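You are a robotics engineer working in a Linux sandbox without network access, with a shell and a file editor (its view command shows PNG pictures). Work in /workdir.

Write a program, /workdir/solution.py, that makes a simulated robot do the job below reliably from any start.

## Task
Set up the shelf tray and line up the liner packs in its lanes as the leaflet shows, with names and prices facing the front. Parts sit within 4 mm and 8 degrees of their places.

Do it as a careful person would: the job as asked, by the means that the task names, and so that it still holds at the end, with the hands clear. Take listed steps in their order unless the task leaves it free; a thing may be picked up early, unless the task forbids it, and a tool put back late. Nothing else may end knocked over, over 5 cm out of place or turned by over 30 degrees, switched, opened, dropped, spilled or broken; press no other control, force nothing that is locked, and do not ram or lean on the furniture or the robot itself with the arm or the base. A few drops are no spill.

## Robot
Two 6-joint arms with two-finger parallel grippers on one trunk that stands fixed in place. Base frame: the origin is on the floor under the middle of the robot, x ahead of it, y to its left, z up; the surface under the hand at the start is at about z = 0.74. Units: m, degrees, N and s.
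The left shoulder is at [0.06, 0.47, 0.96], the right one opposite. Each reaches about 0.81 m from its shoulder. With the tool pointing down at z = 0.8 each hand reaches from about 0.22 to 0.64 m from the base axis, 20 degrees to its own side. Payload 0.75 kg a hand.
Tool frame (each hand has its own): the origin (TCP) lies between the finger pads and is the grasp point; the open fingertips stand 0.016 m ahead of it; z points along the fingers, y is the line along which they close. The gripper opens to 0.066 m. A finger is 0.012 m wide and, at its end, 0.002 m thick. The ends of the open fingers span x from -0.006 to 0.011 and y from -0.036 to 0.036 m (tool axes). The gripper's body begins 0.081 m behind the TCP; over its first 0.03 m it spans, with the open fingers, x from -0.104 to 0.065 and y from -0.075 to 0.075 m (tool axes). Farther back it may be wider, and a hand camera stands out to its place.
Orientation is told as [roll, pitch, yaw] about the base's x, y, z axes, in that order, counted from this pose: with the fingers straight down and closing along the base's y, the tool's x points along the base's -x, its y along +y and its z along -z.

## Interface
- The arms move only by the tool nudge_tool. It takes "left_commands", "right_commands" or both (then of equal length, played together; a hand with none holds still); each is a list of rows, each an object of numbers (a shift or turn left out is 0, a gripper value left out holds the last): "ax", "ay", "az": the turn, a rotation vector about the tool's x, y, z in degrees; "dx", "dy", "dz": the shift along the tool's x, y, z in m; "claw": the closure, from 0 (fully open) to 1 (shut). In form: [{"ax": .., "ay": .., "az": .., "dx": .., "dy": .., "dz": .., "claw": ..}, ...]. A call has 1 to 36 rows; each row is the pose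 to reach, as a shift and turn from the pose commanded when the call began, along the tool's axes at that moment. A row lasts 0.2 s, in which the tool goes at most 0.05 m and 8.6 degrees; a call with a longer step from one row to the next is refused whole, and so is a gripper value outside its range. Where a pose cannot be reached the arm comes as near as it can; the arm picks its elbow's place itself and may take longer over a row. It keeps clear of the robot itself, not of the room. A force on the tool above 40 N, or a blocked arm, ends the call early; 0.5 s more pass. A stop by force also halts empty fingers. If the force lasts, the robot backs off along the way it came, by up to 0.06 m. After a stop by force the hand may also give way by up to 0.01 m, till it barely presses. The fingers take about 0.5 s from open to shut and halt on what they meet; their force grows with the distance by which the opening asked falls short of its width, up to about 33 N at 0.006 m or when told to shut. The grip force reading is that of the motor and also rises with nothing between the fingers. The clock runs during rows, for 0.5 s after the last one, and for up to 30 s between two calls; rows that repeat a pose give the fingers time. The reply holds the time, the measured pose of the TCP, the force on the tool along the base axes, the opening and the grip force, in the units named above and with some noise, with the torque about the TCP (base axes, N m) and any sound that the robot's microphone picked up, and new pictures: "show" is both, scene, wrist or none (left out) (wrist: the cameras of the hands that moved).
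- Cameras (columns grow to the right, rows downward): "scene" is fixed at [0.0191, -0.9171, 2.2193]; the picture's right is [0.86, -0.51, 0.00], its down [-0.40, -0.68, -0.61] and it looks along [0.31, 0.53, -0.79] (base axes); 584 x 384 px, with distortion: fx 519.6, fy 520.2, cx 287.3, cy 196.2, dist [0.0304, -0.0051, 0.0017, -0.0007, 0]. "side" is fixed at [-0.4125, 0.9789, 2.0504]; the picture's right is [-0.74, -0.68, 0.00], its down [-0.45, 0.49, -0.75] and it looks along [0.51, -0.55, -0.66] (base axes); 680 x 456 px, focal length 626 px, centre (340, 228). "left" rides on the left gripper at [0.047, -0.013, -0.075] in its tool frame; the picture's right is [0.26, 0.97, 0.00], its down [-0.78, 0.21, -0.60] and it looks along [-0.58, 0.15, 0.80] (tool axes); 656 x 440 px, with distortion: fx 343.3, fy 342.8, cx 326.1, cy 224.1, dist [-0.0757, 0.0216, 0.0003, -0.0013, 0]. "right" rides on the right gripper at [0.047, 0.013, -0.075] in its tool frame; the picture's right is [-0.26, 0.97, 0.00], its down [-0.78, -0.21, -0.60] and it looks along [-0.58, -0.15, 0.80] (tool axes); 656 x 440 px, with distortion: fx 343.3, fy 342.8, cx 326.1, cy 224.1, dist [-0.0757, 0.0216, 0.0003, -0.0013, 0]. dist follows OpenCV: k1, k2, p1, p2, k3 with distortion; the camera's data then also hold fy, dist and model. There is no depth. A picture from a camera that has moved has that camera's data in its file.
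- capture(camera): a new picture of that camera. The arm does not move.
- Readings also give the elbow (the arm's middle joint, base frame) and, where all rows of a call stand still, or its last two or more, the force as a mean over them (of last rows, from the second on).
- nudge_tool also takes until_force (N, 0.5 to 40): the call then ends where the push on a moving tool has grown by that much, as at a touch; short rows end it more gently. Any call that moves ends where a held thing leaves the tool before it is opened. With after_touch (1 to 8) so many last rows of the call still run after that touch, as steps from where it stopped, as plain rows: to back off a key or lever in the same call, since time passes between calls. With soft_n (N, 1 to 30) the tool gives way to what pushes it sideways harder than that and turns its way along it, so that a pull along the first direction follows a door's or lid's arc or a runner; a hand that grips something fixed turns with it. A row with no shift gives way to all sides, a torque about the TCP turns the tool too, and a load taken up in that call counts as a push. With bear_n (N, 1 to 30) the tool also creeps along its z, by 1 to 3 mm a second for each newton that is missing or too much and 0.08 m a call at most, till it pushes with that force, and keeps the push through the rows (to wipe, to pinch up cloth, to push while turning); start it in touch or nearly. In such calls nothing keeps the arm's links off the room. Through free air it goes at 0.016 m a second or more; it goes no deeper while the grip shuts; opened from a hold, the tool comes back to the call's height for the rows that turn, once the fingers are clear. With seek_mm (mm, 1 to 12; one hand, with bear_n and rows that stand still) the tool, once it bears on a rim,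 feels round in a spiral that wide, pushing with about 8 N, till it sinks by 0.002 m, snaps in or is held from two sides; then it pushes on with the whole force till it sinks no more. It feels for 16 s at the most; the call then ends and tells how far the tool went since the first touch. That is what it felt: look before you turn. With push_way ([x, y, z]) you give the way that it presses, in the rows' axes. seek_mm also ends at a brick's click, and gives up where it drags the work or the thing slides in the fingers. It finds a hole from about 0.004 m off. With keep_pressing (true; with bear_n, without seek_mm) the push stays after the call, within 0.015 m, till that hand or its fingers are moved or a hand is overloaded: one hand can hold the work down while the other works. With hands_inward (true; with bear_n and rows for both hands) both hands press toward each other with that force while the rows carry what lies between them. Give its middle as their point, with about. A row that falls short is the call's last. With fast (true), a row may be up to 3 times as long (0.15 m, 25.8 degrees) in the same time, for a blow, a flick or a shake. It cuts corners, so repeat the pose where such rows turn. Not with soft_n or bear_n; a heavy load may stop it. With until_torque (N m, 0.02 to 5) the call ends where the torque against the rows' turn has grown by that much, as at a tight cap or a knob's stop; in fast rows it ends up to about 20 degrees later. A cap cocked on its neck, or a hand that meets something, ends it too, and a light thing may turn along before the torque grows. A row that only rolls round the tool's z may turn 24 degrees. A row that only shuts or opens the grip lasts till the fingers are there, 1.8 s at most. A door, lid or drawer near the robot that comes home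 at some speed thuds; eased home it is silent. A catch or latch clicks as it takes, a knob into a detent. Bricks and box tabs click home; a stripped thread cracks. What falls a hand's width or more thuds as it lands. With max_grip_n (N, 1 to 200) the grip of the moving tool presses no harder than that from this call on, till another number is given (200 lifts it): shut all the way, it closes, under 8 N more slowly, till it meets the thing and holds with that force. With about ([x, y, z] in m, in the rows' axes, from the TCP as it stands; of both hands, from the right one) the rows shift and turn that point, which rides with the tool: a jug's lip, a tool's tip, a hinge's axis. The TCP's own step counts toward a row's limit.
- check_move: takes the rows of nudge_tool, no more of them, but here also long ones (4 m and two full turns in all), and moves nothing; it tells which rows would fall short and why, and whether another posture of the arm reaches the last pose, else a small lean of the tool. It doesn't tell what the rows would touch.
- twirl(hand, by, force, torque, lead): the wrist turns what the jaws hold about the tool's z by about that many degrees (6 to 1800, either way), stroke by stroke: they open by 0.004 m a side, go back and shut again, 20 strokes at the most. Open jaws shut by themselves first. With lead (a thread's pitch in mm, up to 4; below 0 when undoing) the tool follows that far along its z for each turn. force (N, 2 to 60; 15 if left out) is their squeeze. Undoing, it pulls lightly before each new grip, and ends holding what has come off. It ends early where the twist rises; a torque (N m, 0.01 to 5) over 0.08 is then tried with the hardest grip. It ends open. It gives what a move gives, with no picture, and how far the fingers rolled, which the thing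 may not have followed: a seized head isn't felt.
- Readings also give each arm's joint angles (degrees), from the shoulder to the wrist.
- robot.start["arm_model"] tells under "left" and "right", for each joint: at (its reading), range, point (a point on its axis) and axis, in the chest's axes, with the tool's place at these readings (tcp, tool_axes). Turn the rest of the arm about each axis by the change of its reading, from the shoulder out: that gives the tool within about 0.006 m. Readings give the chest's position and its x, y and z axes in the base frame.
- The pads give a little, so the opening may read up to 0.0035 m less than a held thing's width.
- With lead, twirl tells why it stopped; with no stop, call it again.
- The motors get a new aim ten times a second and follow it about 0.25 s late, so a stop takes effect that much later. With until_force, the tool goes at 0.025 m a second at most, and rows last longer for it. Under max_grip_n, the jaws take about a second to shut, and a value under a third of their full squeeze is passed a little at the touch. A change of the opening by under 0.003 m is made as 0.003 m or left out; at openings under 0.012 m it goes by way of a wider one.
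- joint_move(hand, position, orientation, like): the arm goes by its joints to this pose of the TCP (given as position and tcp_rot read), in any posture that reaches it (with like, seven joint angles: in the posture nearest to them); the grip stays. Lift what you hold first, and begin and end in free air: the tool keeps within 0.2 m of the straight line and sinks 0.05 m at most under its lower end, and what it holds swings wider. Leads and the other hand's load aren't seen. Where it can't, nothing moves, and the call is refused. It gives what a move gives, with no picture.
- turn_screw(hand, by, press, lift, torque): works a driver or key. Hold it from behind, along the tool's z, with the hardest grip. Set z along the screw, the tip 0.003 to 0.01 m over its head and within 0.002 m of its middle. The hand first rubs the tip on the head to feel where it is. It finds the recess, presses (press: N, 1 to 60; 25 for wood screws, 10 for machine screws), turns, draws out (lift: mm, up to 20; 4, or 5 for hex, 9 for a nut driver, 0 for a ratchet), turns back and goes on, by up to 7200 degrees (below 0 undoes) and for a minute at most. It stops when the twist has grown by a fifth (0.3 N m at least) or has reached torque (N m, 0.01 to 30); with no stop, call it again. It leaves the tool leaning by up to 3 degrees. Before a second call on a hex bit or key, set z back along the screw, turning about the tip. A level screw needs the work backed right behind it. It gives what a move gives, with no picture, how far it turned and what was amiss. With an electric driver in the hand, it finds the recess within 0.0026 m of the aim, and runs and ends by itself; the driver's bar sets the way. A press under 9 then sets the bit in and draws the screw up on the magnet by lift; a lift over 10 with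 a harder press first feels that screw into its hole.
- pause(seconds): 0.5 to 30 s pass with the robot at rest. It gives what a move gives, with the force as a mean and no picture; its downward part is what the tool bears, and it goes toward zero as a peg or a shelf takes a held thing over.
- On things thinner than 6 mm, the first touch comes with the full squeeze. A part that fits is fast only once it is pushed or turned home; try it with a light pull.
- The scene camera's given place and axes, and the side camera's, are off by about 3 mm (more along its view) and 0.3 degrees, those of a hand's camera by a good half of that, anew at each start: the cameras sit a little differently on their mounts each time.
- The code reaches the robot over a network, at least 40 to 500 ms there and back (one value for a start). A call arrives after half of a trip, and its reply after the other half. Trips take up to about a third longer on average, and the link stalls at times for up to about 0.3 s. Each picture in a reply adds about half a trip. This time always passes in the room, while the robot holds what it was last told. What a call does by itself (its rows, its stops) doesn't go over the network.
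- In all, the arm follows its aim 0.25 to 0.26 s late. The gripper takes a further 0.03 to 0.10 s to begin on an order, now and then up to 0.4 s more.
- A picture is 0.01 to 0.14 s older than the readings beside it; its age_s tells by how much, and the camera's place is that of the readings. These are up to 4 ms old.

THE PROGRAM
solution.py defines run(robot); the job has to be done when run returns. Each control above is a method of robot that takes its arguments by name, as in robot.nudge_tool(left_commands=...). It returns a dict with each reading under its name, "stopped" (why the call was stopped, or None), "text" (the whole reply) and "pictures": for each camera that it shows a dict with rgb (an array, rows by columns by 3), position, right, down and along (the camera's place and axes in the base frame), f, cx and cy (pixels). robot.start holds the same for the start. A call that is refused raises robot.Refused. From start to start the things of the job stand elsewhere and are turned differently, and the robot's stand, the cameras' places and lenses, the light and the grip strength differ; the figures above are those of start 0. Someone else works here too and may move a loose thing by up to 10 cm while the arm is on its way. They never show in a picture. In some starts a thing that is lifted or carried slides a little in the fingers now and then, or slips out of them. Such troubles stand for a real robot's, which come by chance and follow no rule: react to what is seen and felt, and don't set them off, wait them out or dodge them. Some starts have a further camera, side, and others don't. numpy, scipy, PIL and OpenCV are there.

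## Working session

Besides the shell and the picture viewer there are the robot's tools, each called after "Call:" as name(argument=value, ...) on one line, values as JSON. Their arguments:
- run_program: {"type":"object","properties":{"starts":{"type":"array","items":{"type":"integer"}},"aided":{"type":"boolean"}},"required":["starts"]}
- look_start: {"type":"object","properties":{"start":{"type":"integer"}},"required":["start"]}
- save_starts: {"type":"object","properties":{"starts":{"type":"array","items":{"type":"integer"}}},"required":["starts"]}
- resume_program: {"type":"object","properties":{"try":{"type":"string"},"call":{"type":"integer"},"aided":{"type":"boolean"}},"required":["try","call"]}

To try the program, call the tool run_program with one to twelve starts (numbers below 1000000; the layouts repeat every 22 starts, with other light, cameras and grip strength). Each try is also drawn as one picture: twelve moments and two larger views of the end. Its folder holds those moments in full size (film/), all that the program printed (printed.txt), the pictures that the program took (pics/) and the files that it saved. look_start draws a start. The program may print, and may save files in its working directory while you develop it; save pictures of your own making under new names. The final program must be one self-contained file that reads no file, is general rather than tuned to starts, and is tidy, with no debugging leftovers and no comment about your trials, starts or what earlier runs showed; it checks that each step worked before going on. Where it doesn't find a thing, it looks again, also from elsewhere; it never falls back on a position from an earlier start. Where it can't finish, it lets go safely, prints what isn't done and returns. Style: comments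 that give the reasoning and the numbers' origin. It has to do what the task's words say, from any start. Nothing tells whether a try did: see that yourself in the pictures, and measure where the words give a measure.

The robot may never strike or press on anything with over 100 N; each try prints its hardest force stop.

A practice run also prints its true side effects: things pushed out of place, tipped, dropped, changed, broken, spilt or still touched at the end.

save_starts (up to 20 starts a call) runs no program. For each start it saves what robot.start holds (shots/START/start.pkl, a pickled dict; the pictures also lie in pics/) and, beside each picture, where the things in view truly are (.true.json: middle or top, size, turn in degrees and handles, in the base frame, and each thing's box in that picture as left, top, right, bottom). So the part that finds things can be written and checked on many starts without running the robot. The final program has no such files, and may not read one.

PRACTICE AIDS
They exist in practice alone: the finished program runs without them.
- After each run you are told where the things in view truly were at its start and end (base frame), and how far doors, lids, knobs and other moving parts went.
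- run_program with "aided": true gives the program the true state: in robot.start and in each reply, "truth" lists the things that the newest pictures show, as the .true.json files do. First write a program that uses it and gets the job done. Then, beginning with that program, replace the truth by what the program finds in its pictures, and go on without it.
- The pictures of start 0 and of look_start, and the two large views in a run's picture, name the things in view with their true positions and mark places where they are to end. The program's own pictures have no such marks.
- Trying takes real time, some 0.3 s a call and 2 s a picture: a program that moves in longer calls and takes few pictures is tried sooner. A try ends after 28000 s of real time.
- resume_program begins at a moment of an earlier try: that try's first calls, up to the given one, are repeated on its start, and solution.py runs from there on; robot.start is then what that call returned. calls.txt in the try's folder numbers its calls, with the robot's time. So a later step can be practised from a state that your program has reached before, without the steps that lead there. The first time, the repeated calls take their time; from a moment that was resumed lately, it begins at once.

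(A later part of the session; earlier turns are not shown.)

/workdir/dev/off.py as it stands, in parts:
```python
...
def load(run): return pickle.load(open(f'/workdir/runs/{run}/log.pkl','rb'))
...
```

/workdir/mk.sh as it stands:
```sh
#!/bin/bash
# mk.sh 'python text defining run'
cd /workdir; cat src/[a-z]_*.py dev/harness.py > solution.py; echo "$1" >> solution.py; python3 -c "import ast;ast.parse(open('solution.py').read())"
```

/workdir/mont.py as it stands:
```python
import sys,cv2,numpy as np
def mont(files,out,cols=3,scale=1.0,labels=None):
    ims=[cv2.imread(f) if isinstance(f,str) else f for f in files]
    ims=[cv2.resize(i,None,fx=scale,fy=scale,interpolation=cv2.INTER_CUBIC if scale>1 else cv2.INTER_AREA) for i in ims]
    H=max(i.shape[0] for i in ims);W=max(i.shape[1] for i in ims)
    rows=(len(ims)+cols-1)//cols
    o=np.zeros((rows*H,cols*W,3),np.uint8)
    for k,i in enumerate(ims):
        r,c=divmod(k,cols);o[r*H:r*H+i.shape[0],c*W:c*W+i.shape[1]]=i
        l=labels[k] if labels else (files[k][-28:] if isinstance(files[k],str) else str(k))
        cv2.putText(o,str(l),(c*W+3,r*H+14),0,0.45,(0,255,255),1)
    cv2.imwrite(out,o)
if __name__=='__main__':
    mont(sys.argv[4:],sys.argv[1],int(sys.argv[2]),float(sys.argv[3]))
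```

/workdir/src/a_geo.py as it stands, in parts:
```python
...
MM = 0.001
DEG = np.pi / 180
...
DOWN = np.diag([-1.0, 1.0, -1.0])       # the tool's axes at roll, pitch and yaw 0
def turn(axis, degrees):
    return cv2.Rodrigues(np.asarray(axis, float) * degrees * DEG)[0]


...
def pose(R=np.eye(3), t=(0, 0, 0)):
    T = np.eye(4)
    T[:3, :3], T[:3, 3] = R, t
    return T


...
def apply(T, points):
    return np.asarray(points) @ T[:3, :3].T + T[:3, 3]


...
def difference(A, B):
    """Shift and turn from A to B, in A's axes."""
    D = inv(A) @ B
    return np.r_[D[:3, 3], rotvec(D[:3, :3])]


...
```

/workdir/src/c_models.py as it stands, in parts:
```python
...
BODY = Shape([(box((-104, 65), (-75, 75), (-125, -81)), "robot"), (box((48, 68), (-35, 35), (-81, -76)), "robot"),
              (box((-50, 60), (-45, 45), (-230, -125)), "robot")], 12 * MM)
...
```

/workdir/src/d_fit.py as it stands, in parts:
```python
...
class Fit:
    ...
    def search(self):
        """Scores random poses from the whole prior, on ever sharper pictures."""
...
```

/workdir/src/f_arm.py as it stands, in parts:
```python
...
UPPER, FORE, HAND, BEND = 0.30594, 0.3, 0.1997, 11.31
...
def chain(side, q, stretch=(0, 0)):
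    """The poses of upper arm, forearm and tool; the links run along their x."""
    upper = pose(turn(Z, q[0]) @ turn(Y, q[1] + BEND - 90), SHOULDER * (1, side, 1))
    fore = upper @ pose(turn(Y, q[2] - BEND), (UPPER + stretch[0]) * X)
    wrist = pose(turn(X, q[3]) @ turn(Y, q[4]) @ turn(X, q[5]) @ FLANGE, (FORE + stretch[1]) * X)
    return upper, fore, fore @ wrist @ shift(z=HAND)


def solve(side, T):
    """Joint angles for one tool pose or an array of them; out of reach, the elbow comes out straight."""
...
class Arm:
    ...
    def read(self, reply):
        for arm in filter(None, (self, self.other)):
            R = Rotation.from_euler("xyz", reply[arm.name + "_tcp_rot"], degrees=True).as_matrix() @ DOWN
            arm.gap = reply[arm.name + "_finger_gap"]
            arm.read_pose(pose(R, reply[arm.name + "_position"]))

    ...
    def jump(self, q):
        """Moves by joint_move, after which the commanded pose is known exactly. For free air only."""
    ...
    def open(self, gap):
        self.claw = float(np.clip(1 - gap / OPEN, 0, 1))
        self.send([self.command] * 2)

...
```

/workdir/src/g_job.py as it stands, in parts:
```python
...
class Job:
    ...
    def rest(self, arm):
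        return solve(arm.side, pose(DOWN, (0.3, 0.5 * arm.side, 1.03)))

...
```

```bash
cd /workdir && for s in 2 11; do echo "=== $s"; grep -v "ticket BAD" runs/020_start$s/printed.txt | grep -v "fit tray BAD"| cut -c1-170 | head -125; done
```

```text
=== 2
[3] tray at [553.6   4.2] -0.03077509723843245
[22] calibrated left [ 0.8 -0.3 -0.2 -2.7 -1.7 -0.2] [-3.4  6.7  0.8] mount [ 1.4 -0.  -0.9 -0.   0.1 -0.1]
[43] calibrated right [-0.5  0.  -0.   1.6 -2.5 -3.1] [-5.   1.4  1.2] mount [-0.2  1.4 -0.6 -0.1  0.   0.1]
[75] survey -> 20 missing []
  !! call 89: left hand out of reach, approached as far as the arm can: row 7 (row 7: the arm would meet the robot's body; short by 0.003 m and 0.0 degrees)
[94] tray off goal by [ 1.9 -1.5  0.  -0.  -0.1  0.4]
[94] grasp R back plate[592,-309,748,1] tip [-28.8   0.   46. ] tilt 0 lean 0 cam 0.0
[105]  put at [-122.     0.     5.5] tip [-28.7  -0.   44.5] tilt -0 lean 0 cam 0.0
[120]   released back plate[312,4,755,90] true-est [-1.7 -4.6 -0.6] yaw 90.0 tilt 5
[120] grasp R back plate[312,4,755,90] tip [-76.8   0.   46. ] tilt 42 lean -0 cam 0.7
[132]  put at [137.9   0.    5.5] tip [-76.   -0.   47.2] tilt 42 lean 0 cam 0.7
[145]   released back plate[572,5,755,90] true-est [-3.9 -4.6 -0.7] yaw 90.0 tilt 1
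[145] DONE back plate [ 0.  -0.1  1.7  1.3  0.  -0.1]  t 404.7
[145] grasp R divider[592,-157,748,0] tip [-36.8   0.   22. ] tilt 12 lean -0 cam 0.2
[157]  put at [8.  0.  5.5] tip [-35.8  -0.   21.9] tilt 12 lean -0 cam 0.2
[170]   released divider[442,4,755,0] true-est [-2.8 -4.1 -0.5] yaw -90.0 tilt 0
[170] grasp L divider[442,4,755,0] tip [-36.8   0.   22. ] tilt 12 lean -0 cam 0.2
[181]   picked False gap 23.7
[181] grasp L divider[442,4,755,0] tip [-36.8   0.   22. ] tilt 12 lean -0 cam 0.2
[199]  put at [ 7.9 88.4  5.5] tip [-36.9   0.   24.3] tilt 12 lean -0 cam 0.2
[214]   released divider[443,92,753,0] true-est [-3.4 -4.3  0.7] yaw -90.0 tilt 0
[214] DONE divider [ 0.7  0.2  0.9  2.  -0.2 -0.1] TRUE [ 0.  -0.4  0.5] yaw -90.0 tilt 0 t 560.6
[214] grasp R divider[592,-207,748,0] tip [-36.8   0.   22. ] tilt 18 lean -0 cam 0.3
[226]  put at [8.  0.  5.5] tip [-36.3   0.   22.4] tilt 18 lean 0 cam 0.3
[241]   released divider[442,3,754,0] true-est [-3.9 -3.9 -0.4] yaw -90.0 tilt 0
[241] DONE divider [-0.6 -0.1  1.6 -1.3  0.2 -0.1] TRUE [-2.   1.   0.5] yaw -90.0 tilt 0 t 626.5
[241] grasp R divider[592,-257,748,0] tip [-36.8   0.   22. ] tilt 0 lean 0 cam 0.0
[254]  put at [  8.  -88.4   5.5] tip [-37.   -0.   21.5] tilt 0 lean -0 cam -0.0
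[268]   released divider[444,-84,754,0] true-est [-3.6 -4.5  0.1] yaw -90.0 tilt 0
[268] DONE divider [ 0.2 -0.2  1.1 -1.2 -0.  -0. ] TRUE [0.  1.4 0.5] yaw -90.0 tilt 0 t 689.5
[268] grasp L plain pack[463,277,749,-120] tip [ 0.  0. 39.] tilt 30 lean -0 cam 0.5
[280]  put at [85.  44.2  5.5] tip [ 1.4  0.  39.5] tilt 31 lean 0 cam 0.5
[294]   released plain pack[520,48,754,-90] true-est [-3.9 -3.7  0.7] yaw -89.0 tilt 0
[294] grasp L plain pack[520,48,754,-90] tip [ 0.  0. 50.] tilt 36 lean -0 cam 0.6
[314]   released plain pack[530,48,753,-90] true-est [-3.6 -3.6  1.4] yaw -89.0 tilt 0
[314] grasp L plain pack[530,48,753,-90] tip [ 0.  0. 50.] tilt 36 lean -0 cam 0.6
[332]   released plain pack[530,48,753,-90] true-est [-3.9 -3.4  1.3] yaw -90.0 tilt 0
[332] DONE plain pack [ 0.3 -1.6 -0.5  0.1  0.  -0.1]  t 804.0
[332] grasp L plain pack[463,276,748,-120] tip [ 0.  0. 39.] tilt 12 lean -0 cam 0.2
[334]    measure l False plain pack[463,276,748,-120]  true-est [ 93.6 -16.3   0.5] yaw 127.0 tilt 0
[336]    measure l False plain pack[463,276,748,-120]  true-est [ 93.6 -16.3   0.5] yaw 127.0 tilt 0
[338]    measure l False plain pack[463,276,748,-120]  true-est [ 93.6 -16.3   0.5] yaw 127.0 tilt 0
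[340]    measure l False plain pack[463,276,748,-120]  true-est [ 93.6 -16.3   0.5] yaw 127.0 tilt 0
[340] FORGET plain pack[463,276,748,-120] 
[340]   picked False gap 66.0
[340] grasp L plain pack[463,277,749,-120] tip [ 0.  0. 39.] tilt 12 lean -0 cam 0.2
[342]    measure l False plain pack[463,277,748,-120]  true-est [ 94.1 -16.8   0.5] yaw 127.0 tilt 0
[344]    measure l False plain pack[463,277,748,-120]  true-est [ 94.1 -16.8   0.5] yaw 127.0 tilt 0
[346]    measure l False plain pack[463,277,748,-120]  true-est [ 94.1 -16.8   0.5] yaw 127.0 tilt 0
[348]    measure l False plain pack[463,277,748,-120]  true-est [ 94.1 -16.8   0.5] yaw 127.0 tilt 0
[348] FORGET plain pack[463,277,748,-120] 
[348]   picked False gap 66.0
[348] grasp L plain pack[560,265,748,127] tip [ 0.  0. 39.] tilt 6 lean -0 cam 0.1
[359]  put at [25.8 44.2  5.5] tip [-2.   0.  36.4] tilt 6 lean 0 cam 0.1
[375]   released plain pack[460,49,755,-90] true-est [-3.4 -3.6 -0.4] yaw -90.0 tilt 0
[375] grasp L plain pack[460,49,755,-90] tip [ 0.  0. 50.] tilt 18 lean -0 cam 0.3
[395]   released plain pack[473,48,755,-90] true-est [-3.8 -3.4 -0.1] yaw -89.0 tilt 0
[395] DONE plain pack [-0.1  0.4  0.7  0.  -0.1 -0.1] TRUE [-1.8 -0.8  1. ] yaw -89.0 tilt 0 t 920.0
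[395] grasp L plain pack[561,265,749,127] tip [ 0.  0. 39.] tilt 0 lean 0 cam 0.0
[398]    measure l False plain pack[561,265,748,127]  true-est [97.3  5.4  0.5] yaw -96.0 tilt 0
[400]    measure l False plain pack[561,265,748,127]  true-est [97.3  5.4  0.5] yaw -96.0 tilt 0
[402]    measure l False plain pack[561,265,748,127]  true-est [97.3  5.4  0.5] yaw -96.0 tilt 0
[404]    measure l False plain pack[561,265,748,127]  true-est [97.3  5.4  0.5] yaw -96.0 tilt 0
[404] FORGET plain pack[561,265,748,127] 
[404]   picked False gap 66.0
[404] grasp L plain pack[560,264,748,127] tip [ 0.  0. 39.] tilt 0 lean 0 cam 0.0
[406]    measure l False plain pack[560,264,748,127]  true-est [97.6  6.4  0.5] yaw -96.0 tilt 0
[408]    measure l False plain pack[560,264,748,127]  true-est [97.6  6.4  0.5] yaw -96.0 tilt 0
[410]    measure l False plain pack[560,264,748,127]  true-est [97.6  6.4  0.5] yaw -96.0 tilt 0
[412]    measure l False plain pack[560,264,748,127]  true-est [97.6  6.4  0.5] yaw -96.0 tilt 0
[412] FORGET plain pack[560,264,748,127] 
[412]   picked False gap 66.0
[412] grasp L plain pack[561,264,749,127] tip [ 0.  0. 39.] tilt 0 lean 0 cam 0.0
[414]    measure l False plain pack[561,264,748,127]  true-est [96.7  5.7  0.5] yaw -96.0 tilt 0
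[416]    measure l False plain pack[561,264,748,127]  true-est [96.7  5.7  0.5] yaw -96.0 tilt 0
[418]    measure l False plain pack[561,264,748,127]  true-est [96.7  5.7  0.5] yaw -96.0 tilt 0
[420]    measure l False plain pack[561,264,748,127]  true-est [96.7  5.7  0.5] yaw -96.0 tilt 0
[420] FORGET plain pack[561,264,748,127] 
[420]   picked False gap 66.0
[420] grasp L plain pack[663,379,749,-86] tip [ 0.   0.  32.4] tilt 0 lean 15 cam 0.0
[434]  put at [-33.4  44.2   5.5] tip [ 1.6 -0.  31. ] tilt 0 lean 12 cam -0.0
[452]   released plain pack[404,48,753,-90] true-est [-3.8 -2.9  1.1] yaw -90.0 tilt 0
[452] grasp L plain pack[404,48,753,-90] tip [ 0.  0. 50.] tilt 6 lean -0 cam 0.1
[473]   released plain pack[413,48,754,-90] true-est [-3.5 -4.   0.3] yaw -89.0 tilt 0
[473] DONE plain pack [ 0.  -1.2  0.3  0.1  0.   0.2] TRUE [-0.8 -1.6  1. ] yaw -89.0 tilt 0 t 1078.4
[473] grasp L plain pack[669,164,748,-169] tip [ 0.   0.  32.4] tilt -30 lean -13 cam -0.5
[488]  put at [-86.6  44.2   5.5] tip [ 2.3 -0.  30.9] tilt -30 lean -10 cam -0.5
[490]    measure l False plain pack[349,49,844,-90] held true-est [-4.3 -3.  -1.5] yaw -92.0 tilt 2
[502]   released plain pack[351,47,755,-93] true-est [-3.4 -2.4 -0.7] yaw -92.0 tilt 0
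[502] grasp L plain pack[351,47,755,-93] tip [ 0.  0. 50.] tilt 0 lean 0 cam 0.0
[524]   released plain pack[353,48,754,-90] true-est [-3.5 -2.9  0.8] yaw -89.0 tilt 0
[524] DONE plain pack [-0.4 -0.5  0.1 -0.1 -0.1 -0.2] TRUE [-1.8 -1.4  1. ] yaw -89.0 tilt 0 t 1177.4
[524] grasp L rose pack[451,167,748,-97] tip [ 0.  0. 39.] tilt 18 lean -0 cam 0.3
[538]  put at [-70.  -44.2   5.5] tip [ 0.3  0.  37.7] tilt 18 lean 0 cam 0.3
[552]   released rose pack[365,-40,754,-89] true-est [-3.3 -3.5  0.8] yaw -89.0 tilt 0
[552] grasp R rose pack[365,-40,754,-89] tip [ 0.  0. 39.] tilt -30 lean 0 cam 0.5
[565]  put at [ 85.  -44.2   5.5] tip [ 0.4  0.  37.5] tilt -30 lean -0 cam 0.5
[577]   released rose pack[518,-42,753,-91] true-est [-3.1 -2.4  1. ] yaw -91.0 tilt 0
[577] grasp R rose pack[518,-42,753,-91] tip [ 0.  0. 50.] tilt -36 lean 0 cam 0.6
[596]   released rose pack[528,-42,753,-90] true-est [-2.9 -2.3  1.3] yaw -90.0 tilt 0
[596] grasp R rose pack[528,-42,753,-90] tip [ 0.  0. 50.] tilt -36 lean 0 cam 0.6
[612]   released rose pack[530,-41,753,-91] true-est [-3.1 -2.6  1.1] yaw -91.0 tilt 0
[612] DONE rose pack [ 0.3 -0.9 -1.  -0.1  0.  -1. ]  t 1347.2
[612] grasp L rose pack[450,168,748,-96] tip [ 0.  0. 39.] tilt 36 lean -0 cam 0.6
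[615]    measure l False rose pack[450,168,748,-96]  true-est [103.2  -2.9   0.5] yaw -91.0 tilt 0
[617]    measure l False rose pack[450,168,748,-96]  true-est [103.2  -2.9   0.5] yaw -91.0 tilt 0
[619]    measure l False rose pack[450,168,748,-96]  true-est [103.2  -2.9   0.5] yaw -91.0 tilt 0
[621]    measure l False rose pack[450,168,748,-96]  true-est [103.2  -2.9   0.5] yaw -91.0 tilt 0
[621] FORGET rose pack[450,168,748,-96] 
[621]   picked False gap 66.0
[628] survey -> 15 missing []
[628] grasp L rose pack[557,168,748,-91] tip [ 0.  0. 39.] tilt 36 lean -0 cam 0.6
[639]  put at [ 25.8 -44.2   5.5] tip [ 1.5  0.  38.7] tilt 36 lean 0 cam 0.6
[653]   released rose pack[460,-41,753,-90] true-est [-3.1 -2.9  1.1] yaw -90.0 tilt 0
[653] grasp R rose pack[460,-41,753,-90] tip [ 0.  0. 50.] tilt -18 lean 0 cam 0.3
[668]   released rose pack[473,-39,754,-90] true-est [-2.5 -1.6  0.8] yaw -90.0 tilt 0
[668] DONE rose pack [ 0.2  0.5 -0.5 -0.1  0.  -0.1] TRUE [-4.2  0.2  1. ] yaw -90.0 tilt 0 t 1486.3
[668] grasp L rose pack[557,167,748,-91] tip [ 0.  0. 39.] tilt 24 lean -0 cam 0.4
[671]    measure l False rose pack[557,167,748,-91]  true-est [ -31.5 -121.7    6.5] yaw -90.0 tilt 0
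[673]    measure l False rose pack[557,167,748,-91]  true-est [ -31.5 -121.7    6.5] yaw -90.0 tilt 0
[675]    measure l False rose pack[557,167,748,-91]  true-est [ -31.5 -121.7    6.5] yaw -90.0 tilt 0
[677]    measure l False rose pack[557,167,748,-91]  true-est [ -31.5 -121.7    6.5] yaw -90.0 tilt 0
[677] FORGET rose pack[557,167,748,-91] 
[677]   picked False gap 66.0
[686] survey -> 15 missing []
=== 11
[3] tray at [550.2 -45.7] 0.3955586305159354
[21] calibrated left [ 0.3 -0.1  0.   0.6  1.5 -3.1] [2.  0.3 2.6] mount [ 1.1  0.2 -4.2  0.   0.1  0.1]
[42] calibrated right [ 0.3 -0.3 -0.1  0.8 -0.7  2.6] [ 0.1 -2.1  0.3] mount [ 0.6  0.8  0.7  0.  -0.   0.1]
[71] survey -> 19 missing []
  !! call 85: right hand out of reach, approached as far as the arm can: row 8 (row 8: the arm would meet the robot's body; short by 0.004 m and 0.0 degrees)
[90] tray off goal by [ 0.7 -0.5 -0.  -0.   0.  -0. ]
[90] grasp R back plate[591,-359,748,1] tip [-76.8   0.   46. ] tilt 24 lean -0 cam 0.4
[101]  put at [137.9   0.    5.5] tip [-76.9  -0.   47.9] tilt 24 lean -0 cam 0.4
[116]   released back plate[567,-46,754,90] true-est [-0.8 -4.  -0.1] yaw 90.0 tilt 3
[116] DONE back plate [-0.  -0.2  1.2  2.2 -0.3  0. ]  t 358.0
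[116] grasp R divider[590,-207,748,0] tip [-36.8   0.   22. ] tilt 30 lean -0 cam 0.5
[128]  put at [ 7.9 88.4  5.5] tip [-37.2  -0.   22.7] tilt 30 lean -0 cam 0.5
[152]   released divider[435,42,752,0] true-est [ 1.9 -0.1  1.7] yaw -90.0 tilt 4
[152] DONE divider [-2.4  0.4 -1.2 -2.7  0.   0. ] TRUE [-1.   4.6  0.5] yaw -90.0 tilt 4 t 449.9
[152] grasp R divider[590,-257,748,0] tip [-36.8   0.   22. ] tilt 0 lean 0 cam 0.0
[164]  put at [7.9 0.  5.5] tip [-37.   -0.   21.5] tilt -0 lean 0 cam 0.0
[175]   released divider[437,-48,755,0] true-est [ 0.4 -3.6 -0.6] yaw -90.0 tilt 0
[175] DONE divider [-0.6 -0.5  1.2 -3.  -0.1 -0.1] TRUE [-1.   0.   0.5] yaw -90.0 tilt 0 t 512.2
[175] grasp R divider[590,-307,748,0] tip [ 0.  0. 22.] tilt 0 lean 0 cam 0.0
[186]  put at [  7.9 -88.4   5.5] tip [-0.5 -0.  20.5] tilt -0 lean 0 cam 0.0
[209]   released divider[437,-135,754,0] true-est [-0.3 -3.9 -0.5] yaw -90.0 tilt 5
[209] DONE divider [-0.6 -0.4  1.2  2.2  0.  -0.1] TRUE [-1.  -1.6  0.5] yaw -90.0 tilt 5 t 586.7
[209] grasp L plain pack[551,224,748,-89] tip [ 0.  0. 39.] tilt 30 lean -0 cam 0.5
[220]  put at [85.  44.2  5.5] tip [-0.8  0.  38.7] tilt 30 lean 0 cam 0.5
[234]   released plain pack[517,-4,754,-90] true-est [-0.4 -2.6  0.9] yaw -90.0 tilt 0
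[234] grasp L plain pack[517,-4,754,-90] tip [ 0.  0. 50.] tilt 42 lean -0 cam 0.7
[252]   released plain pack[524,-3,753,-89] true-est [ 0.3 -2.3  1.3] yaw -89.0 tilt 0
[252] grasp L plain pack[524,-3,753,-89] tip [ 0.  0. 50.] tilt 42 lean -0 cam 0.7
[267]   released plain pack[526,-3,753,-89] true-est [ 0.1 -3.2  1.9] yaw -89.0 tilt 0
[267] DONE plain pack [ 0.5 -0.4 -1.  -0.1  0.   0.4]  t 699.5
[267] grasp L plain pack[445,223,749,-93] tip [ 0.  0. 39.] tilt 24 lean -0 cam 0.4
  !! call 277 stopped: stopped in row 9 (left hand): the held thing left the tool; the commanded pose is now the measured one
[277] FORGET plain pack[448,221,836,-93] held
[277] grasp L plain pack[551,224,748,-90] tip [ 0.  0. 39.] tilt 24 lean -0 cam 0.4
[281]    measure l False plain pack[551,224,748,-90]  true-est [-35.8   5.4  -4.5] yaw -81.0 tilt 85
[283]    measure l False plain pack[551,224,748,-90]  true-est [-35.8   5.4  -4.5] yaw -81.0 tilt 85
[285]    measure l False plain pack[551,224,748,-90]  true-est [-35.8   5.4  -4.5] yaw -81.0 tilt 85
[287]    measure l False plain pack[551,224,748,-90]  true-est [-35.8   5.4  -4.5] yaw -81.0 tilt 85
[287] FORGET plain pack[551,224,748,-90] 
[287]   picked False gap 65.5
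[287] grasp L plain pack[445,223,748,-93] tip [ 0.  0. 39.] tilt 24 lean -0 cam 0.4
[289]    measure l False plain pack[445,223,748,-93]  true-est [69.7  6.3 -4.5] yaw -81.0 tilt 85
[291]    measure l False plain pack[445,223,748,-93]  true-est [69.7  6.3 -4.5] yaw -81.0 tilt 85
[293]    measure l False plain pack[445,223,748,-93]  true-est [69.7  6.3 -4.5] yaw -81.0 tilt 85
[295]    measure l False plain pack[445,223,748,-93]  true-est [69.7  6.3 -4.5] yaw -81.0 tilt 85
[295] FORGET plain pack[445,223,748,-93] 
[295]   picked False gap 65.5
[295] grasp L plain pack[551,224,748,-89] tip [ 0.  0. 39.] tilt 24 lean -0 cam 0.4
[297]    measure l False plain pack[551,224,748,-89]  true-est [-36.    5.   -4.5] yaw -81.0 tilt 85
[299]    measure l False plain pack[551,224,748,-89]  true-est [-36.    5.   -4.5] yaw -81.0 tilt 85
[301]    measure l False plain pack[551,224,748,-89]  true-est [-36.    5.   -4.5] yaw -81.0 tilt 85
[303]    measure l False plain pack[551,224,748,-89]  true-est [-36.    5.   -4.5] yaw -81.0 tilt 85
[303] FORGET plain pack[551,224,748,-89] 
[303]   picked False gap 65.5
[303] grasp L plain pack[446,223,748,-93] tip [ 0.  0. 39.] tilt 24 lean -0 cam 0.4
[305]    measure l False plain pack[446,223,748,-93]  true-est [69.5  6.  -4.5] yaw -81.0 tilt 85
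[307]    measure l False plain pack[446,223,748,-93]  true-est [69.5  6.  -4.5] yaw -81.0 tilt 85
[309]    measure l False plain pack[446,223,748,-93]  true-est [69.5  6.  -4.5] yaw -81.0 tilt 85
[311]    measure l False plain pack[446,223,748,-93]  true-est [69.5  6.  -4.5] yaw -81.0 tilt 85
[311] FORGET plain pack[446,223,748,-93] 
[311]   picked False gap 65.5
[313] survey -> 16 missing []
[313] grasp L plain pack[510,232,748,-82] tip [ 0.  0. 39.] tilt 24 lean -0 cam 0.4
[323]  put at [25.8 44.2  5.5] tip [ 0.8  0.  41.3] tilt 24 lean 0 cam 0.4
[337]   released plain pack[453,-1,755,-89] true-est [ 1.4 -2.6 -5.3] yaw -90.0 tilt 85
[337] grasp L plain pack[453,-1,755,-89] tip [ 0.  0. 50.] tilt 24 lean -0 cam 0.4
[347]   picked False gap 66.0
[347] grasp R plain pack[453,-1,753,-91] tip [ 0.  0. 50.] tilt -24 lean 0 cam 0.4
[351]    measure r False plain pack[453,0,753,-91]  true-est [-40.2  -4.6  -4. ] yaw -91.0 tilt 85
[353]    measure r False plain pack[453,-1,753,-91]  true-est [-40.2  -3.6  -4. ] yaw -91.0 tilt 85
[355]    measure r False plain pack[453,-1,753,-91]  true-est [-40.2  -3.6  -4. ] yaw -91.0 tilt 85
[357]    measure r False plain pack[453,-1,753,-91]  true-est [-39.9  -3.8  -4. ] yaw -91.0 tilt 85
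[357] FORGET plain pack[453,-1,753,-91] 
[357]   picked False gap 66.0
[360] survey -> 16 missing []
[360] grasp R plain pack[410,-3,752,-91] tip [ 0.  0. 39.] tilt -18 lean 0 cam 0.3
[372]  put at [25.8 44.2  5.5] tip [ 0.2  0.  40.3] tilt -18 lean -0 cam 0.3
[386]   released plain pack[452,-4,754,-90] true-est [ 2.1 -2.8 -4.2] yaw -90.0 tilt 85
[386] grasp R plain pack[452,-4,754,-90] tip [ 0.  0. 50.] tilt -24 lean 0 cam 0.4
[397]   picked False gap 65.5
[397] grasp R plain pack[453,-5,754,-89] tip [ 0.  0. 50.] tilt -24 lean 0 cam 0.4
[399]    measure r False plain pack[453,-5,754,-89]  true-est [-19.6  -2.1  -4. ] yaw -93.0 tilt 85
[401]    measure r False plain pack[453,-5,753,-89]  true-est [-19.6  -2.   -4. ] yaw -93.0 tilt 85
[403]    measure r False plain pack[453,-5,753,-89]  true-est [-19.7  -2.4  -4. ] yaw -93.0 tilt 85
[405]    measure r False plain pack[452,-4,753,-89]  true-est [-19.   -2.6  -4. ] yaw -93.0 tilt 85
[405] FORGET plain pack[452,-4,753,-89] 
[405]   picked False gap 65.5
[408] survey -> 16 missing []
[408] grasp L plain pack[429,-5,752,-92] tip [ 0.  0. 39.] tilt 18 lean -0 cam 0.3
[420]  put at [25.8 44.2  5.5] tip [ 0.2  0.  42. ] tilt 18 lean 0 cam 0.3
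[431]   released plain pack[454,-2,755,-89] true-est [ 1.7 -1.1 -5.5] yaw -90.0 tilt 85
Not finished: the plain pack doesn't come to sit in its place.
[431] FREE HANDS after None
Not in place: plain pack, plain pack, plain pack, rose pack, rose pack, rose pack, rose pack, fence, plain ticket, rose ticket.
calls 432 time 1090.1 cpu 63
```

```bash
cd /workdir && ls runs/020_start1 && cat dev/vz.py | head -30 && python3 - <<'E'
exec(open('/workdir/dev/off.py').read())
for run,ks in (('020_start1',(92,169,170,176,182,188)),('020_start3',(87,172,178,184)),('020_start2',(89,)),('020_start11',(85,))):
    log=load(run)
    for k in ks:
        n,kw,r=log[k]; h='left' if 'left_commands' in kw else 'right'; s=1 if h=='left' else -1
        T=pose(Rotation.from_euler("xyz", r[h + "_tcp_rot"], degrees=True).as_matrix() @ DOWN,r[h+'_position'])
        print(run,k,h,'tcp',T[:3,3]/MM,'wrist',apply(T,-HAND*Z)/MM,'x',T[:3,0].round(2)*10,'z',T[:3,2].round(2)*10,solve(s,T))
print(list(r.keys()))
E
grep -l "left the tool" runs/*/printed.txt
```

```text
cal.pkl
calls.txt
film
film.png
fits
log.pkl
pics
printed.txt
solution.py
states
import sys,pickle,time,glob,json,os
sys.path[:0]=['/workdir','/workdir/dev']
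from mont import mont
for _f in sorted(glob.glob('/workdir/src/[a-z]_*.py')): exec(compile(open(_f).read(),_f,'exec'),globals())
np.set_printoptions(precision=2,suppress=True,linewidth=220)
def draw(view,outl=None,s=1,extra=(),wire=()):
    im=cv2.resize((255*(np.clip(view.rgb[...,::-1],0,255)/255.)**0.7).astype('uint8'),None,fx=s,fy=s,interpolation=cv2.INTER_CUBIC)
    im[cv2.resize((~view.free).astype('uint8'),None,fx=s,fy=s,interpolation=cv2.INTER_NEAREST)>0,0]=120
    for o in (outl if isinstance(outl,list) else [outl]):
      if o is not None and len(o.thing):
        m=o.misfit() if hasattr(o,'edge') else None
        for i,p in enumerate(view.project(o.points())):
            c=(0,255,255) if m is None else ((0,255,0) if abs(m[i])<1.2 and o.clarity[i]>0.3 else (0,0,255))
            cv2.circle(im,tuple(np.round((p*s+(s-1)/2)*16).astype(int)),14,c,-1,cv2.LINE_AA,4)
    for P in list(extra)+[apply(t.world(),t.shape.samples) for t in wire]:
        for p in view.project(P):
            if abs(p).max()<2000: cv2.circle(im,tuple(np.round((p*s+(s-1)/2)*16).astype(int)),14,(0,255,255),-1,cv2.LINE_AA,4)
    return im
def mmdeg(x): return np.r_[np.asarray(x)[:3]/MM,np.asarray(x)[3:]/DEG]
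020_start1 92 right tcp [313.6   4.6 770.7] wrist [239.5  -2.5 956. ] x [ 9.3 -0.4  3.7] z [ 3.7  0.4 -9.3] [ 69.   45.3  79.8 -26.7  48.  -92.4]
020_start1 169 right tcp [321.   93.7 815. ] wrist [202.8  86.2 975.8] x [ 8.1 -0.4  5.9] z [ 5.9  0.4 -8.1] [ 75.6  58.7  48.4 -38.2  65.6 -89. ]
020_start1 170 right tcp [320.5  92.6 812.6] wrist [202.6  85.7 973.7] x [ 8.1 -0.4  5.9] z [ 5.9  0.3 -8.1] [ 75.6  58.8  48.7 -38.2  65.5 -88.7]
020_start1 176 right tcp [323.   85.7 811.5] wrist [205.   86.2 972.6] x [ 8.1 -0.2  5.9] z [ 5.9 -0.  -8.1] [ 75.4  59.2  48.1 -38.2  67.7 -90.3]
020_start1 182 right tcp [323.8  75.1 809.7] wrist [206.   88.1 970.5] x [8.1 0.3 5.9] z [ 5.9 -0.6 -8.1] [ 75.3  60.   46.9 -38.2  71.5 -93. ]
020_start1 188 right tcp [325.1  73.1 808.3] wrist [207.2  87.8 968.8] x [8.1 0.2 5.9] z [ 5.9 -0.7 -8. ] [ 75.2  60.2  46.9 -38.4  71.8 -92.6]
020_start3 87 left tcp [312.7  -9.9 772.8] wrist [235.4  -2.1 956.8] x [ 9.2 -0.   3.9] z [ 3.9 -0.4 -9.2] [-69.6  45.7  78.9  27.8  48.4  93.5]
020_start3 172 right tcp [318.7 100.5 815.7] wrist [198.8  82.6 974.4] x [ 8.  -1.   5.9] z [ 6.   0.9 -7.9] [ 75.9  57.6  51.  -39.6  61.7 -84. ]
020_start3 178 right tcp [317.7 100.9 816.9] wrist [198.7  82.3 976.2] x [ 8.  -0.9  5.9] z [ 6.   0.9 -8. ] [ 75.9  57.3  51.1 -39.2  61.6 -84.4]
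020_start3 184 right tcp [316.5  96.1 815.2] wrist [197.5  82.6 975. ] x [ 8.  -0.7  5.9] z [ 6.   0.7 -8. ] [ 76.   57.5  51.2 -39.1  63.  -85.4]
020_start2 89 left tcp [327.3   2.1 773.2] wrist [246.1  -3.7 955.6] x [ 9.1 -0.4  4.1] z [ 4.1  0.3 -9.1] [-68.6  46.7  77.   29.3  52.5  96.3]
020_start11 85 right tcp [323.  -51.2 769.9] wrist [245.9 -47.6 954.1] x [9.2 0.6 3.8] z [ 3.9 -0.2 -9.2] [ 66.2  39.5  92.1 -31.1  44.3 -95.3]
['stopped', 'text', 'time', 'left_position', 'left_tcp_rot', 'left_force', 'left_torque', 'left_finger_gap', 'left_grasp_force', 'left_joint angles', 'left_elbow', 'right_position', 'right_tcp_rot', 'right_force', 'right_torque', 'right_finger_gap', 'right_grasp_force', 'right_joint angles', 'right_elbow', 'right hand out of reach, approached as far as the arm can', "right joints allow a turn about the tool's z of", 'chest position', 'chest axes', 'truth', 'pictures']
runs/016_start0/printed.txt
runs/020_start11/printed.txt
```

View /workdir/runs/020_start11/film.png

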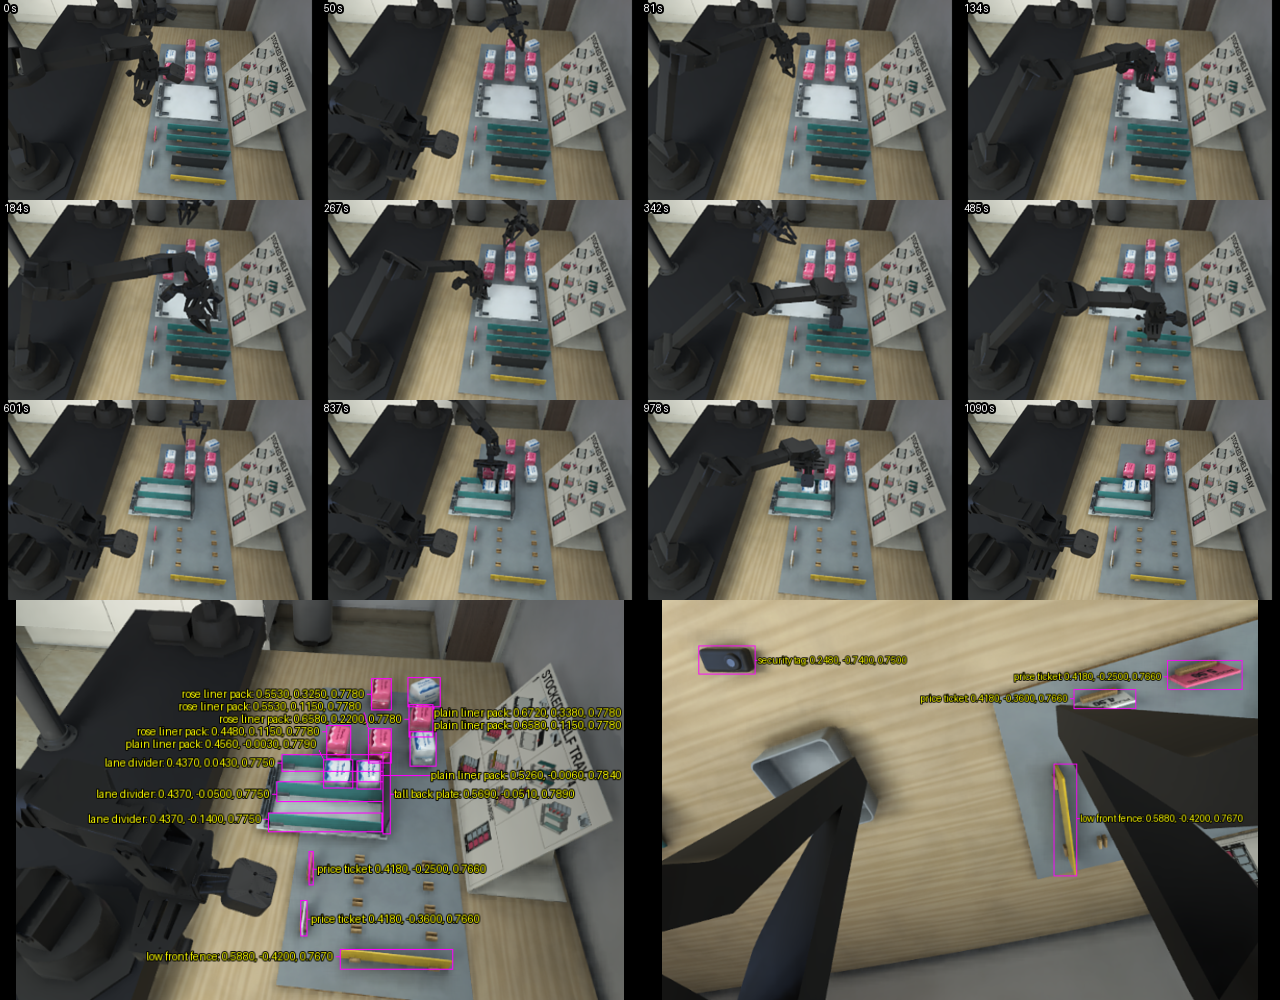

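```bash
cd /workdir && grep -B12 -A8 "left the tool" runs/016_start0/printed.txt | cut -c1-200; cat > dev/x_body.txt <<'E'
import re
def run(robot):
    job=Job(robot); out=[]
    for arm in job.arms: arm.jump(job.rest(arm))
    arm=job.arms[0]; first=True
    for y in (0.05,0.25):
      for yaw,tilt,lean in ((0,0,0),(180,0,0),(0,-20,0),(180,-20,0),(0,-36,0),(180,-36,0),(90,0,0)):
        for z in (0.76,0.84,0.90,0.96):
            if y>0.1 and (tilt or yaw==90): continue
            xs=np.linspace(.38,.10,36); Ts=[pose(turn(Y,tilt)@turn(Z,yaw)@DOWN,(x,y,z)) for x in xs]
            start=chain(1,arm.command)[2]
            rows=[dict(zip(("dx","dy","dz","ax","ay","az"),(difference(start,T)/(1,1,1,DEG,DEG,DEG)).tolist())) for T in Ts]
            try: r=robot.check_move(left_commands=rows)
            except robot.Refused as e: print('refused',e); continue
            t=r['text']
            if first: print(list(r.keys()),t[:1500]); first=False
            m=re.search(r'row (\d+)[^;\n]*body',t)
            k=int(m.group(1))-1 if m else None
            if k is None: print(y,yaw,tilt,z,'none',t[:150].replace('\n',' '))
            else:
                T=Ts[k]; c=apply(T,BODY.corners); c=c[np.argsort(c[:,0])]
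                print(y,yaw,tilt,z,'tcp x',round(xs[k]*1000),'rear corners',(c[[0,2,4]][:,[0,2]]*1000).round().tolist(),m.group(0)[:60])
E
./mk.sh "$(cat dev/x_body.txt)"
```

```text
[465]       line l z 74 miss [-0.5  0.7  0.5] [ 0.1  0.3 -0. ] F [-11.9, 7.8, -2.3]
[466]       line l z 56 miss [-0.5 -1.1  1.6] [-0.4  0.1 -0.1] F [5.3, -3.4, 1.1]
[468]       line l z 72 miss [0.5 0.  1.1] [-0.  -0.2 -0.2] F [8.9, -7.0, -1.0]
[469]       line l z 143 miss [-0.4  0.5 -0. ] [ 0.1 -0.  -0.2] F [1.8, -2.0, -1.4]
[471]     fit tray ok 1.00 n=64 moved [-0.3  0.5  0.3 -0.   0.  -0. ] sd [0.2 0.4 0.3 0.1 0.1 0.2]
[471]    measure l True plain pack[523,101,754,-90]  true-est [ 8.6 -5.7  0.6] yaw -90.0 tilt 0
[471] pick L plain pack[523,101,754,-90] tip [ 0.  0. 49.] tilt 24 lean -0 cam 0.4
[474]    measure l True plain pack[523,101,754,-90]  true-est [ 8.4 -5.7  0.7] yaw -90.0 tilt 0
[477]       line l z 83 miss [-1.   0.8 -0.8] [ 0.1  0.1 -0.1] F [-14.4, 10.4, -3.8]
[478]       line l z 83 miss [ 0.1 -0.5  0.8] [-0.2 -0.1 -0.1] F [6.7, -4.2, -0.3]
[479]       line l z 55 miss [0.2 0.  0. ] [0.  0.1 0. ] F [-10.0, 6.3, -1.5]
[481]       line l z 75 miss [-0.1 -0.7 -1.5] [-0.1 -0.1 -0.3] F [19.3, -11.6, 0.0]
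  !! call 482 stopped: stopped in row 6 (left hand): the held thing left the tool; the commanded pose is now the measured one
[482]       line l z 140 miss [ 0.6  0.1 -5.3] [ 0.1 -0.1 -0.1] F [-6.4, 3.7, -2.5]
[482]   picked False gap 24.7
Traceback (most recent call last):
  File "solution.py", line 1600, in dev_run
    try: main(r)
         ~~~~^^^
  File "solution.py", line 1640, in main
    for place in job.places[4:6]: job.fill(place)
```

Call:
run_program(starts=[2], aided=true)

```text
start 2: the program ran to its end; ended at 8 s after 38 calls; force stops 0; side effects: none; picture: runs/021_start2/film.png
truly, at the start (base frame, m): lane divider middle [0.588, -0.16, 0.769], turned -90.0 degrees; lane divider middle [0.588, -0.21, 0.769], turned -90.0 degrees; lane divider middle [0.588, -0.26, 0.769], turned -90.0 degrees; tall back plate middle [0.588, -0.314, 0.783], turned 0.0 degrees; low front fence middle [0.588, -0.37, 0.767], turned 0.0 degrees; plain liner pack middle [0.658, 0.375, 0.778], turned -86.0 degrees; plain liner pack middle [0.666, 0.16, 0.778], turned -168.0 degrees; plain liner pack middle [0.557, 0.26, 0.778], turned 127.0 degrees; plain liner pack middle [0.461, 0.273, 0.778], turned -119.0 degrees; price ticket middle [0.418, -0.31, 0.766], turned -90.0 degrees; rose liner pack middle [0.658, 0.27, 0.778], turned -96.0 degrees; rose liner pack middle [0.57, 0.392, 0.778], turned 134.0 degrees; rose liner pack middle [0.553, 0.165, 0.778], turned -91.0 degrees; rose liner pack middle [0.448, 0.165, 0.778], turned -96.0 degrees; price ticket middle [0.418, -0.2, 0.766], turned -90.0 degrees; shelf tray middle [0.55, 0.0, 0.757], turned -90.0 degrees
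truly, at the end (base frame, m): lane divider middle [0.588, -0.16, 0.769], turned -90.0 degrees; lane divider middle [0.588, -0.21, 0.769], turned -90.0 degrees; lane divider middle [0.588, -0.26, 0.769], turned -90.0 degrees; tall back plate middle [0.588, -0.314, 0.783], turned 0.0 degrees; low front fence middle [0.588, -0.37, 0.767], turned 0.0 degrees; plain liner pack middle [0.658, 0.375, 0.778], turned -86.0 degrees; plain liner pack middle [0.666, 0.16, 0.778], turned -168.0 degrees; plain liner pack middle [0.557, 0.26, 0.778], turned 127.0 degrees; plain liner pack middle [0.461, 0.273, 0.778], turned -119.0 degrees; price ticket middle [0.418, -0.31, 0.766], turned -90.0 degrees; rose liner pack middle [0.658, 0.27, 0.778], turned -96.0 degrees; rose liner pack middle [0.57, 0.392, 0.778], turned 134.0 degrees; rose liner pack middle [0.553, 0.165, 0.778], turned -91.0 degrees; rose liner pack middle [0.448, 0.165, 0.778], turned -96.0 degrees; price ticket middle [0.418, -0.2, 0.766], turned -90.0 degrees; security tag middle [0.248, -0.69, 0.75], turned -110.0 degrees
 tcp x 276 rear corners [[92.0, 911.0], [150.0, 823.0], [154.0, 826.0]] row 14, 15, 16, 17, 18, 19, 20, 21, 22, 23, 24, 25, 26, 27, 
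0.05 0 -36 0.84 tcp x 180 rear corners [[-4.0, 991.0], [54.0, 903.0], [58.0, 906.0]] row 26, 27, 28, 29, 30, 31, 32, 33, 34, 35, 36 (row 26: the 
0.05 0 -36 0.9 none every row is in reach
0.05 0 -36 0.96 none every row is in reach
0.05 180 -36 0.76 none left hand would fall short: row 1, 2, 3, 4, 5, 6, 7, 8, 9, 10, 11, 12, 13, 14, 15, 16, 17, 18, 19, 20, 21, 22, 23, 24, 25, 26, 27, 28, 29, 30, 31, 32,
0.05 180 -36 0.84 none left hand would fall short: row 1, 2, 3, 4, 5, 6, 7, 8, 9, 10, 11, 12, 13, 14, 15, 16, 17, 18, 19, 20, 21, 22, 23, 24, 25, 26, 27, 28, 29, 30, 31, 32,
0.05 180 -36 0.9 none left hand would fall short: row 1, 2, 3, 4, 5, 6, 7, 8, 9, 10, 11, 12, 13, 14, 15, 16, 17, 18, 19, 20, 21, 22, 23, 24, 25, 26, 27, 28, 29, 30, 31, 32,
0.05 180 -36 0.96 none left hand would fall short: row 1, 2, 3, 4, 5, 6, 7, 8, 9, 10, 11, 12, 13, 14, 15, 16, 17, 18, 19, 20, 21, 22, 23, 24, 25, 26, 27, 28, 29, 30, 31, 32,
0.05 90 0 0.76 tcp x 244 rear corners [[169.0, 841.0], [169.0, 885.0], [199.0, 885.0]] row 18, 19, 20, 21, 22, 23, 24, 25, 26, 27, 28, 29, 30, 31, 
0.05 90 0 0.84 tcp x 212 rear corners [[137.0, 921.0], [137.0, 965.0], [167.0, 965.0]] row 22, 23, 24, 25, 26, 27, 28, 29, 30, 31, 32, 33, 34, 35, 
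0.05 90 0 0.9 none every row is in reach
0.05 90 0 0.96 none every row is in reach
0.25 0 0 0.76 tcp x 228 rear corners [[160.0, 841.0], [160.0, 841.0], [163.0, 841.0]] row 20, 21, 22, 23, 24, 25, 26, 27, 28, 29, 30, 31, 32, 33, 
0.25 0 0 0.84 tcp x 180 rear corners [[112.0, 921.0], [112.0, 921.0], [115.0, 921.0]] row 26, 27, 28, 29, 30, 31, 32, 33, 34, 35, 36 (row 26: the 
0.25 0 0 0.9 none every row is in reach
0.25 0 0 0.96 none every row is in reach
0.25 180 0 0.76 none left hand would fall short: row 1, 2, 3, 4, 5, 6, 7, 8, 9, 10, 11, 12, 13, 14, 15, 16, 17, 18, 19, 20, 21, 22, 23, 24, 25, 26, 27, 28, 29, 30, 31, 32,
0.25 180 0 0.84 none left hand would fall short: row 1, 2, 3, 4, 5, 6, 7, 8, 9, 10, 11, 12, 13, 14, 15, 16, 17, 18, 19, 20, 21, 22, 23, 24, 25, 26, 27, 28, 29, 30, 31, 32,
0.25 180 0 0.9 none left hand would fall short: row 1, 2, 3, 4, 5, 6, 7, 8, 9, 10, 11, 12, 13, 14, 15, 16, 17, 18, 19, 20, 21, 22, 23, 24, 25, 26, 27, 28, 29, 30, 31, 32,
0.25 180 0 0.96 none left hand would fall short: row 1, 2, 3, 4, 5, 6, 7, 8, 9, 10, 11, 12, 13, 14, 15, 16, 17, 18, 19, 20, 21, 22, 23, 24, 25, 26, 27, 28, 29, 30, 31, 32,
```

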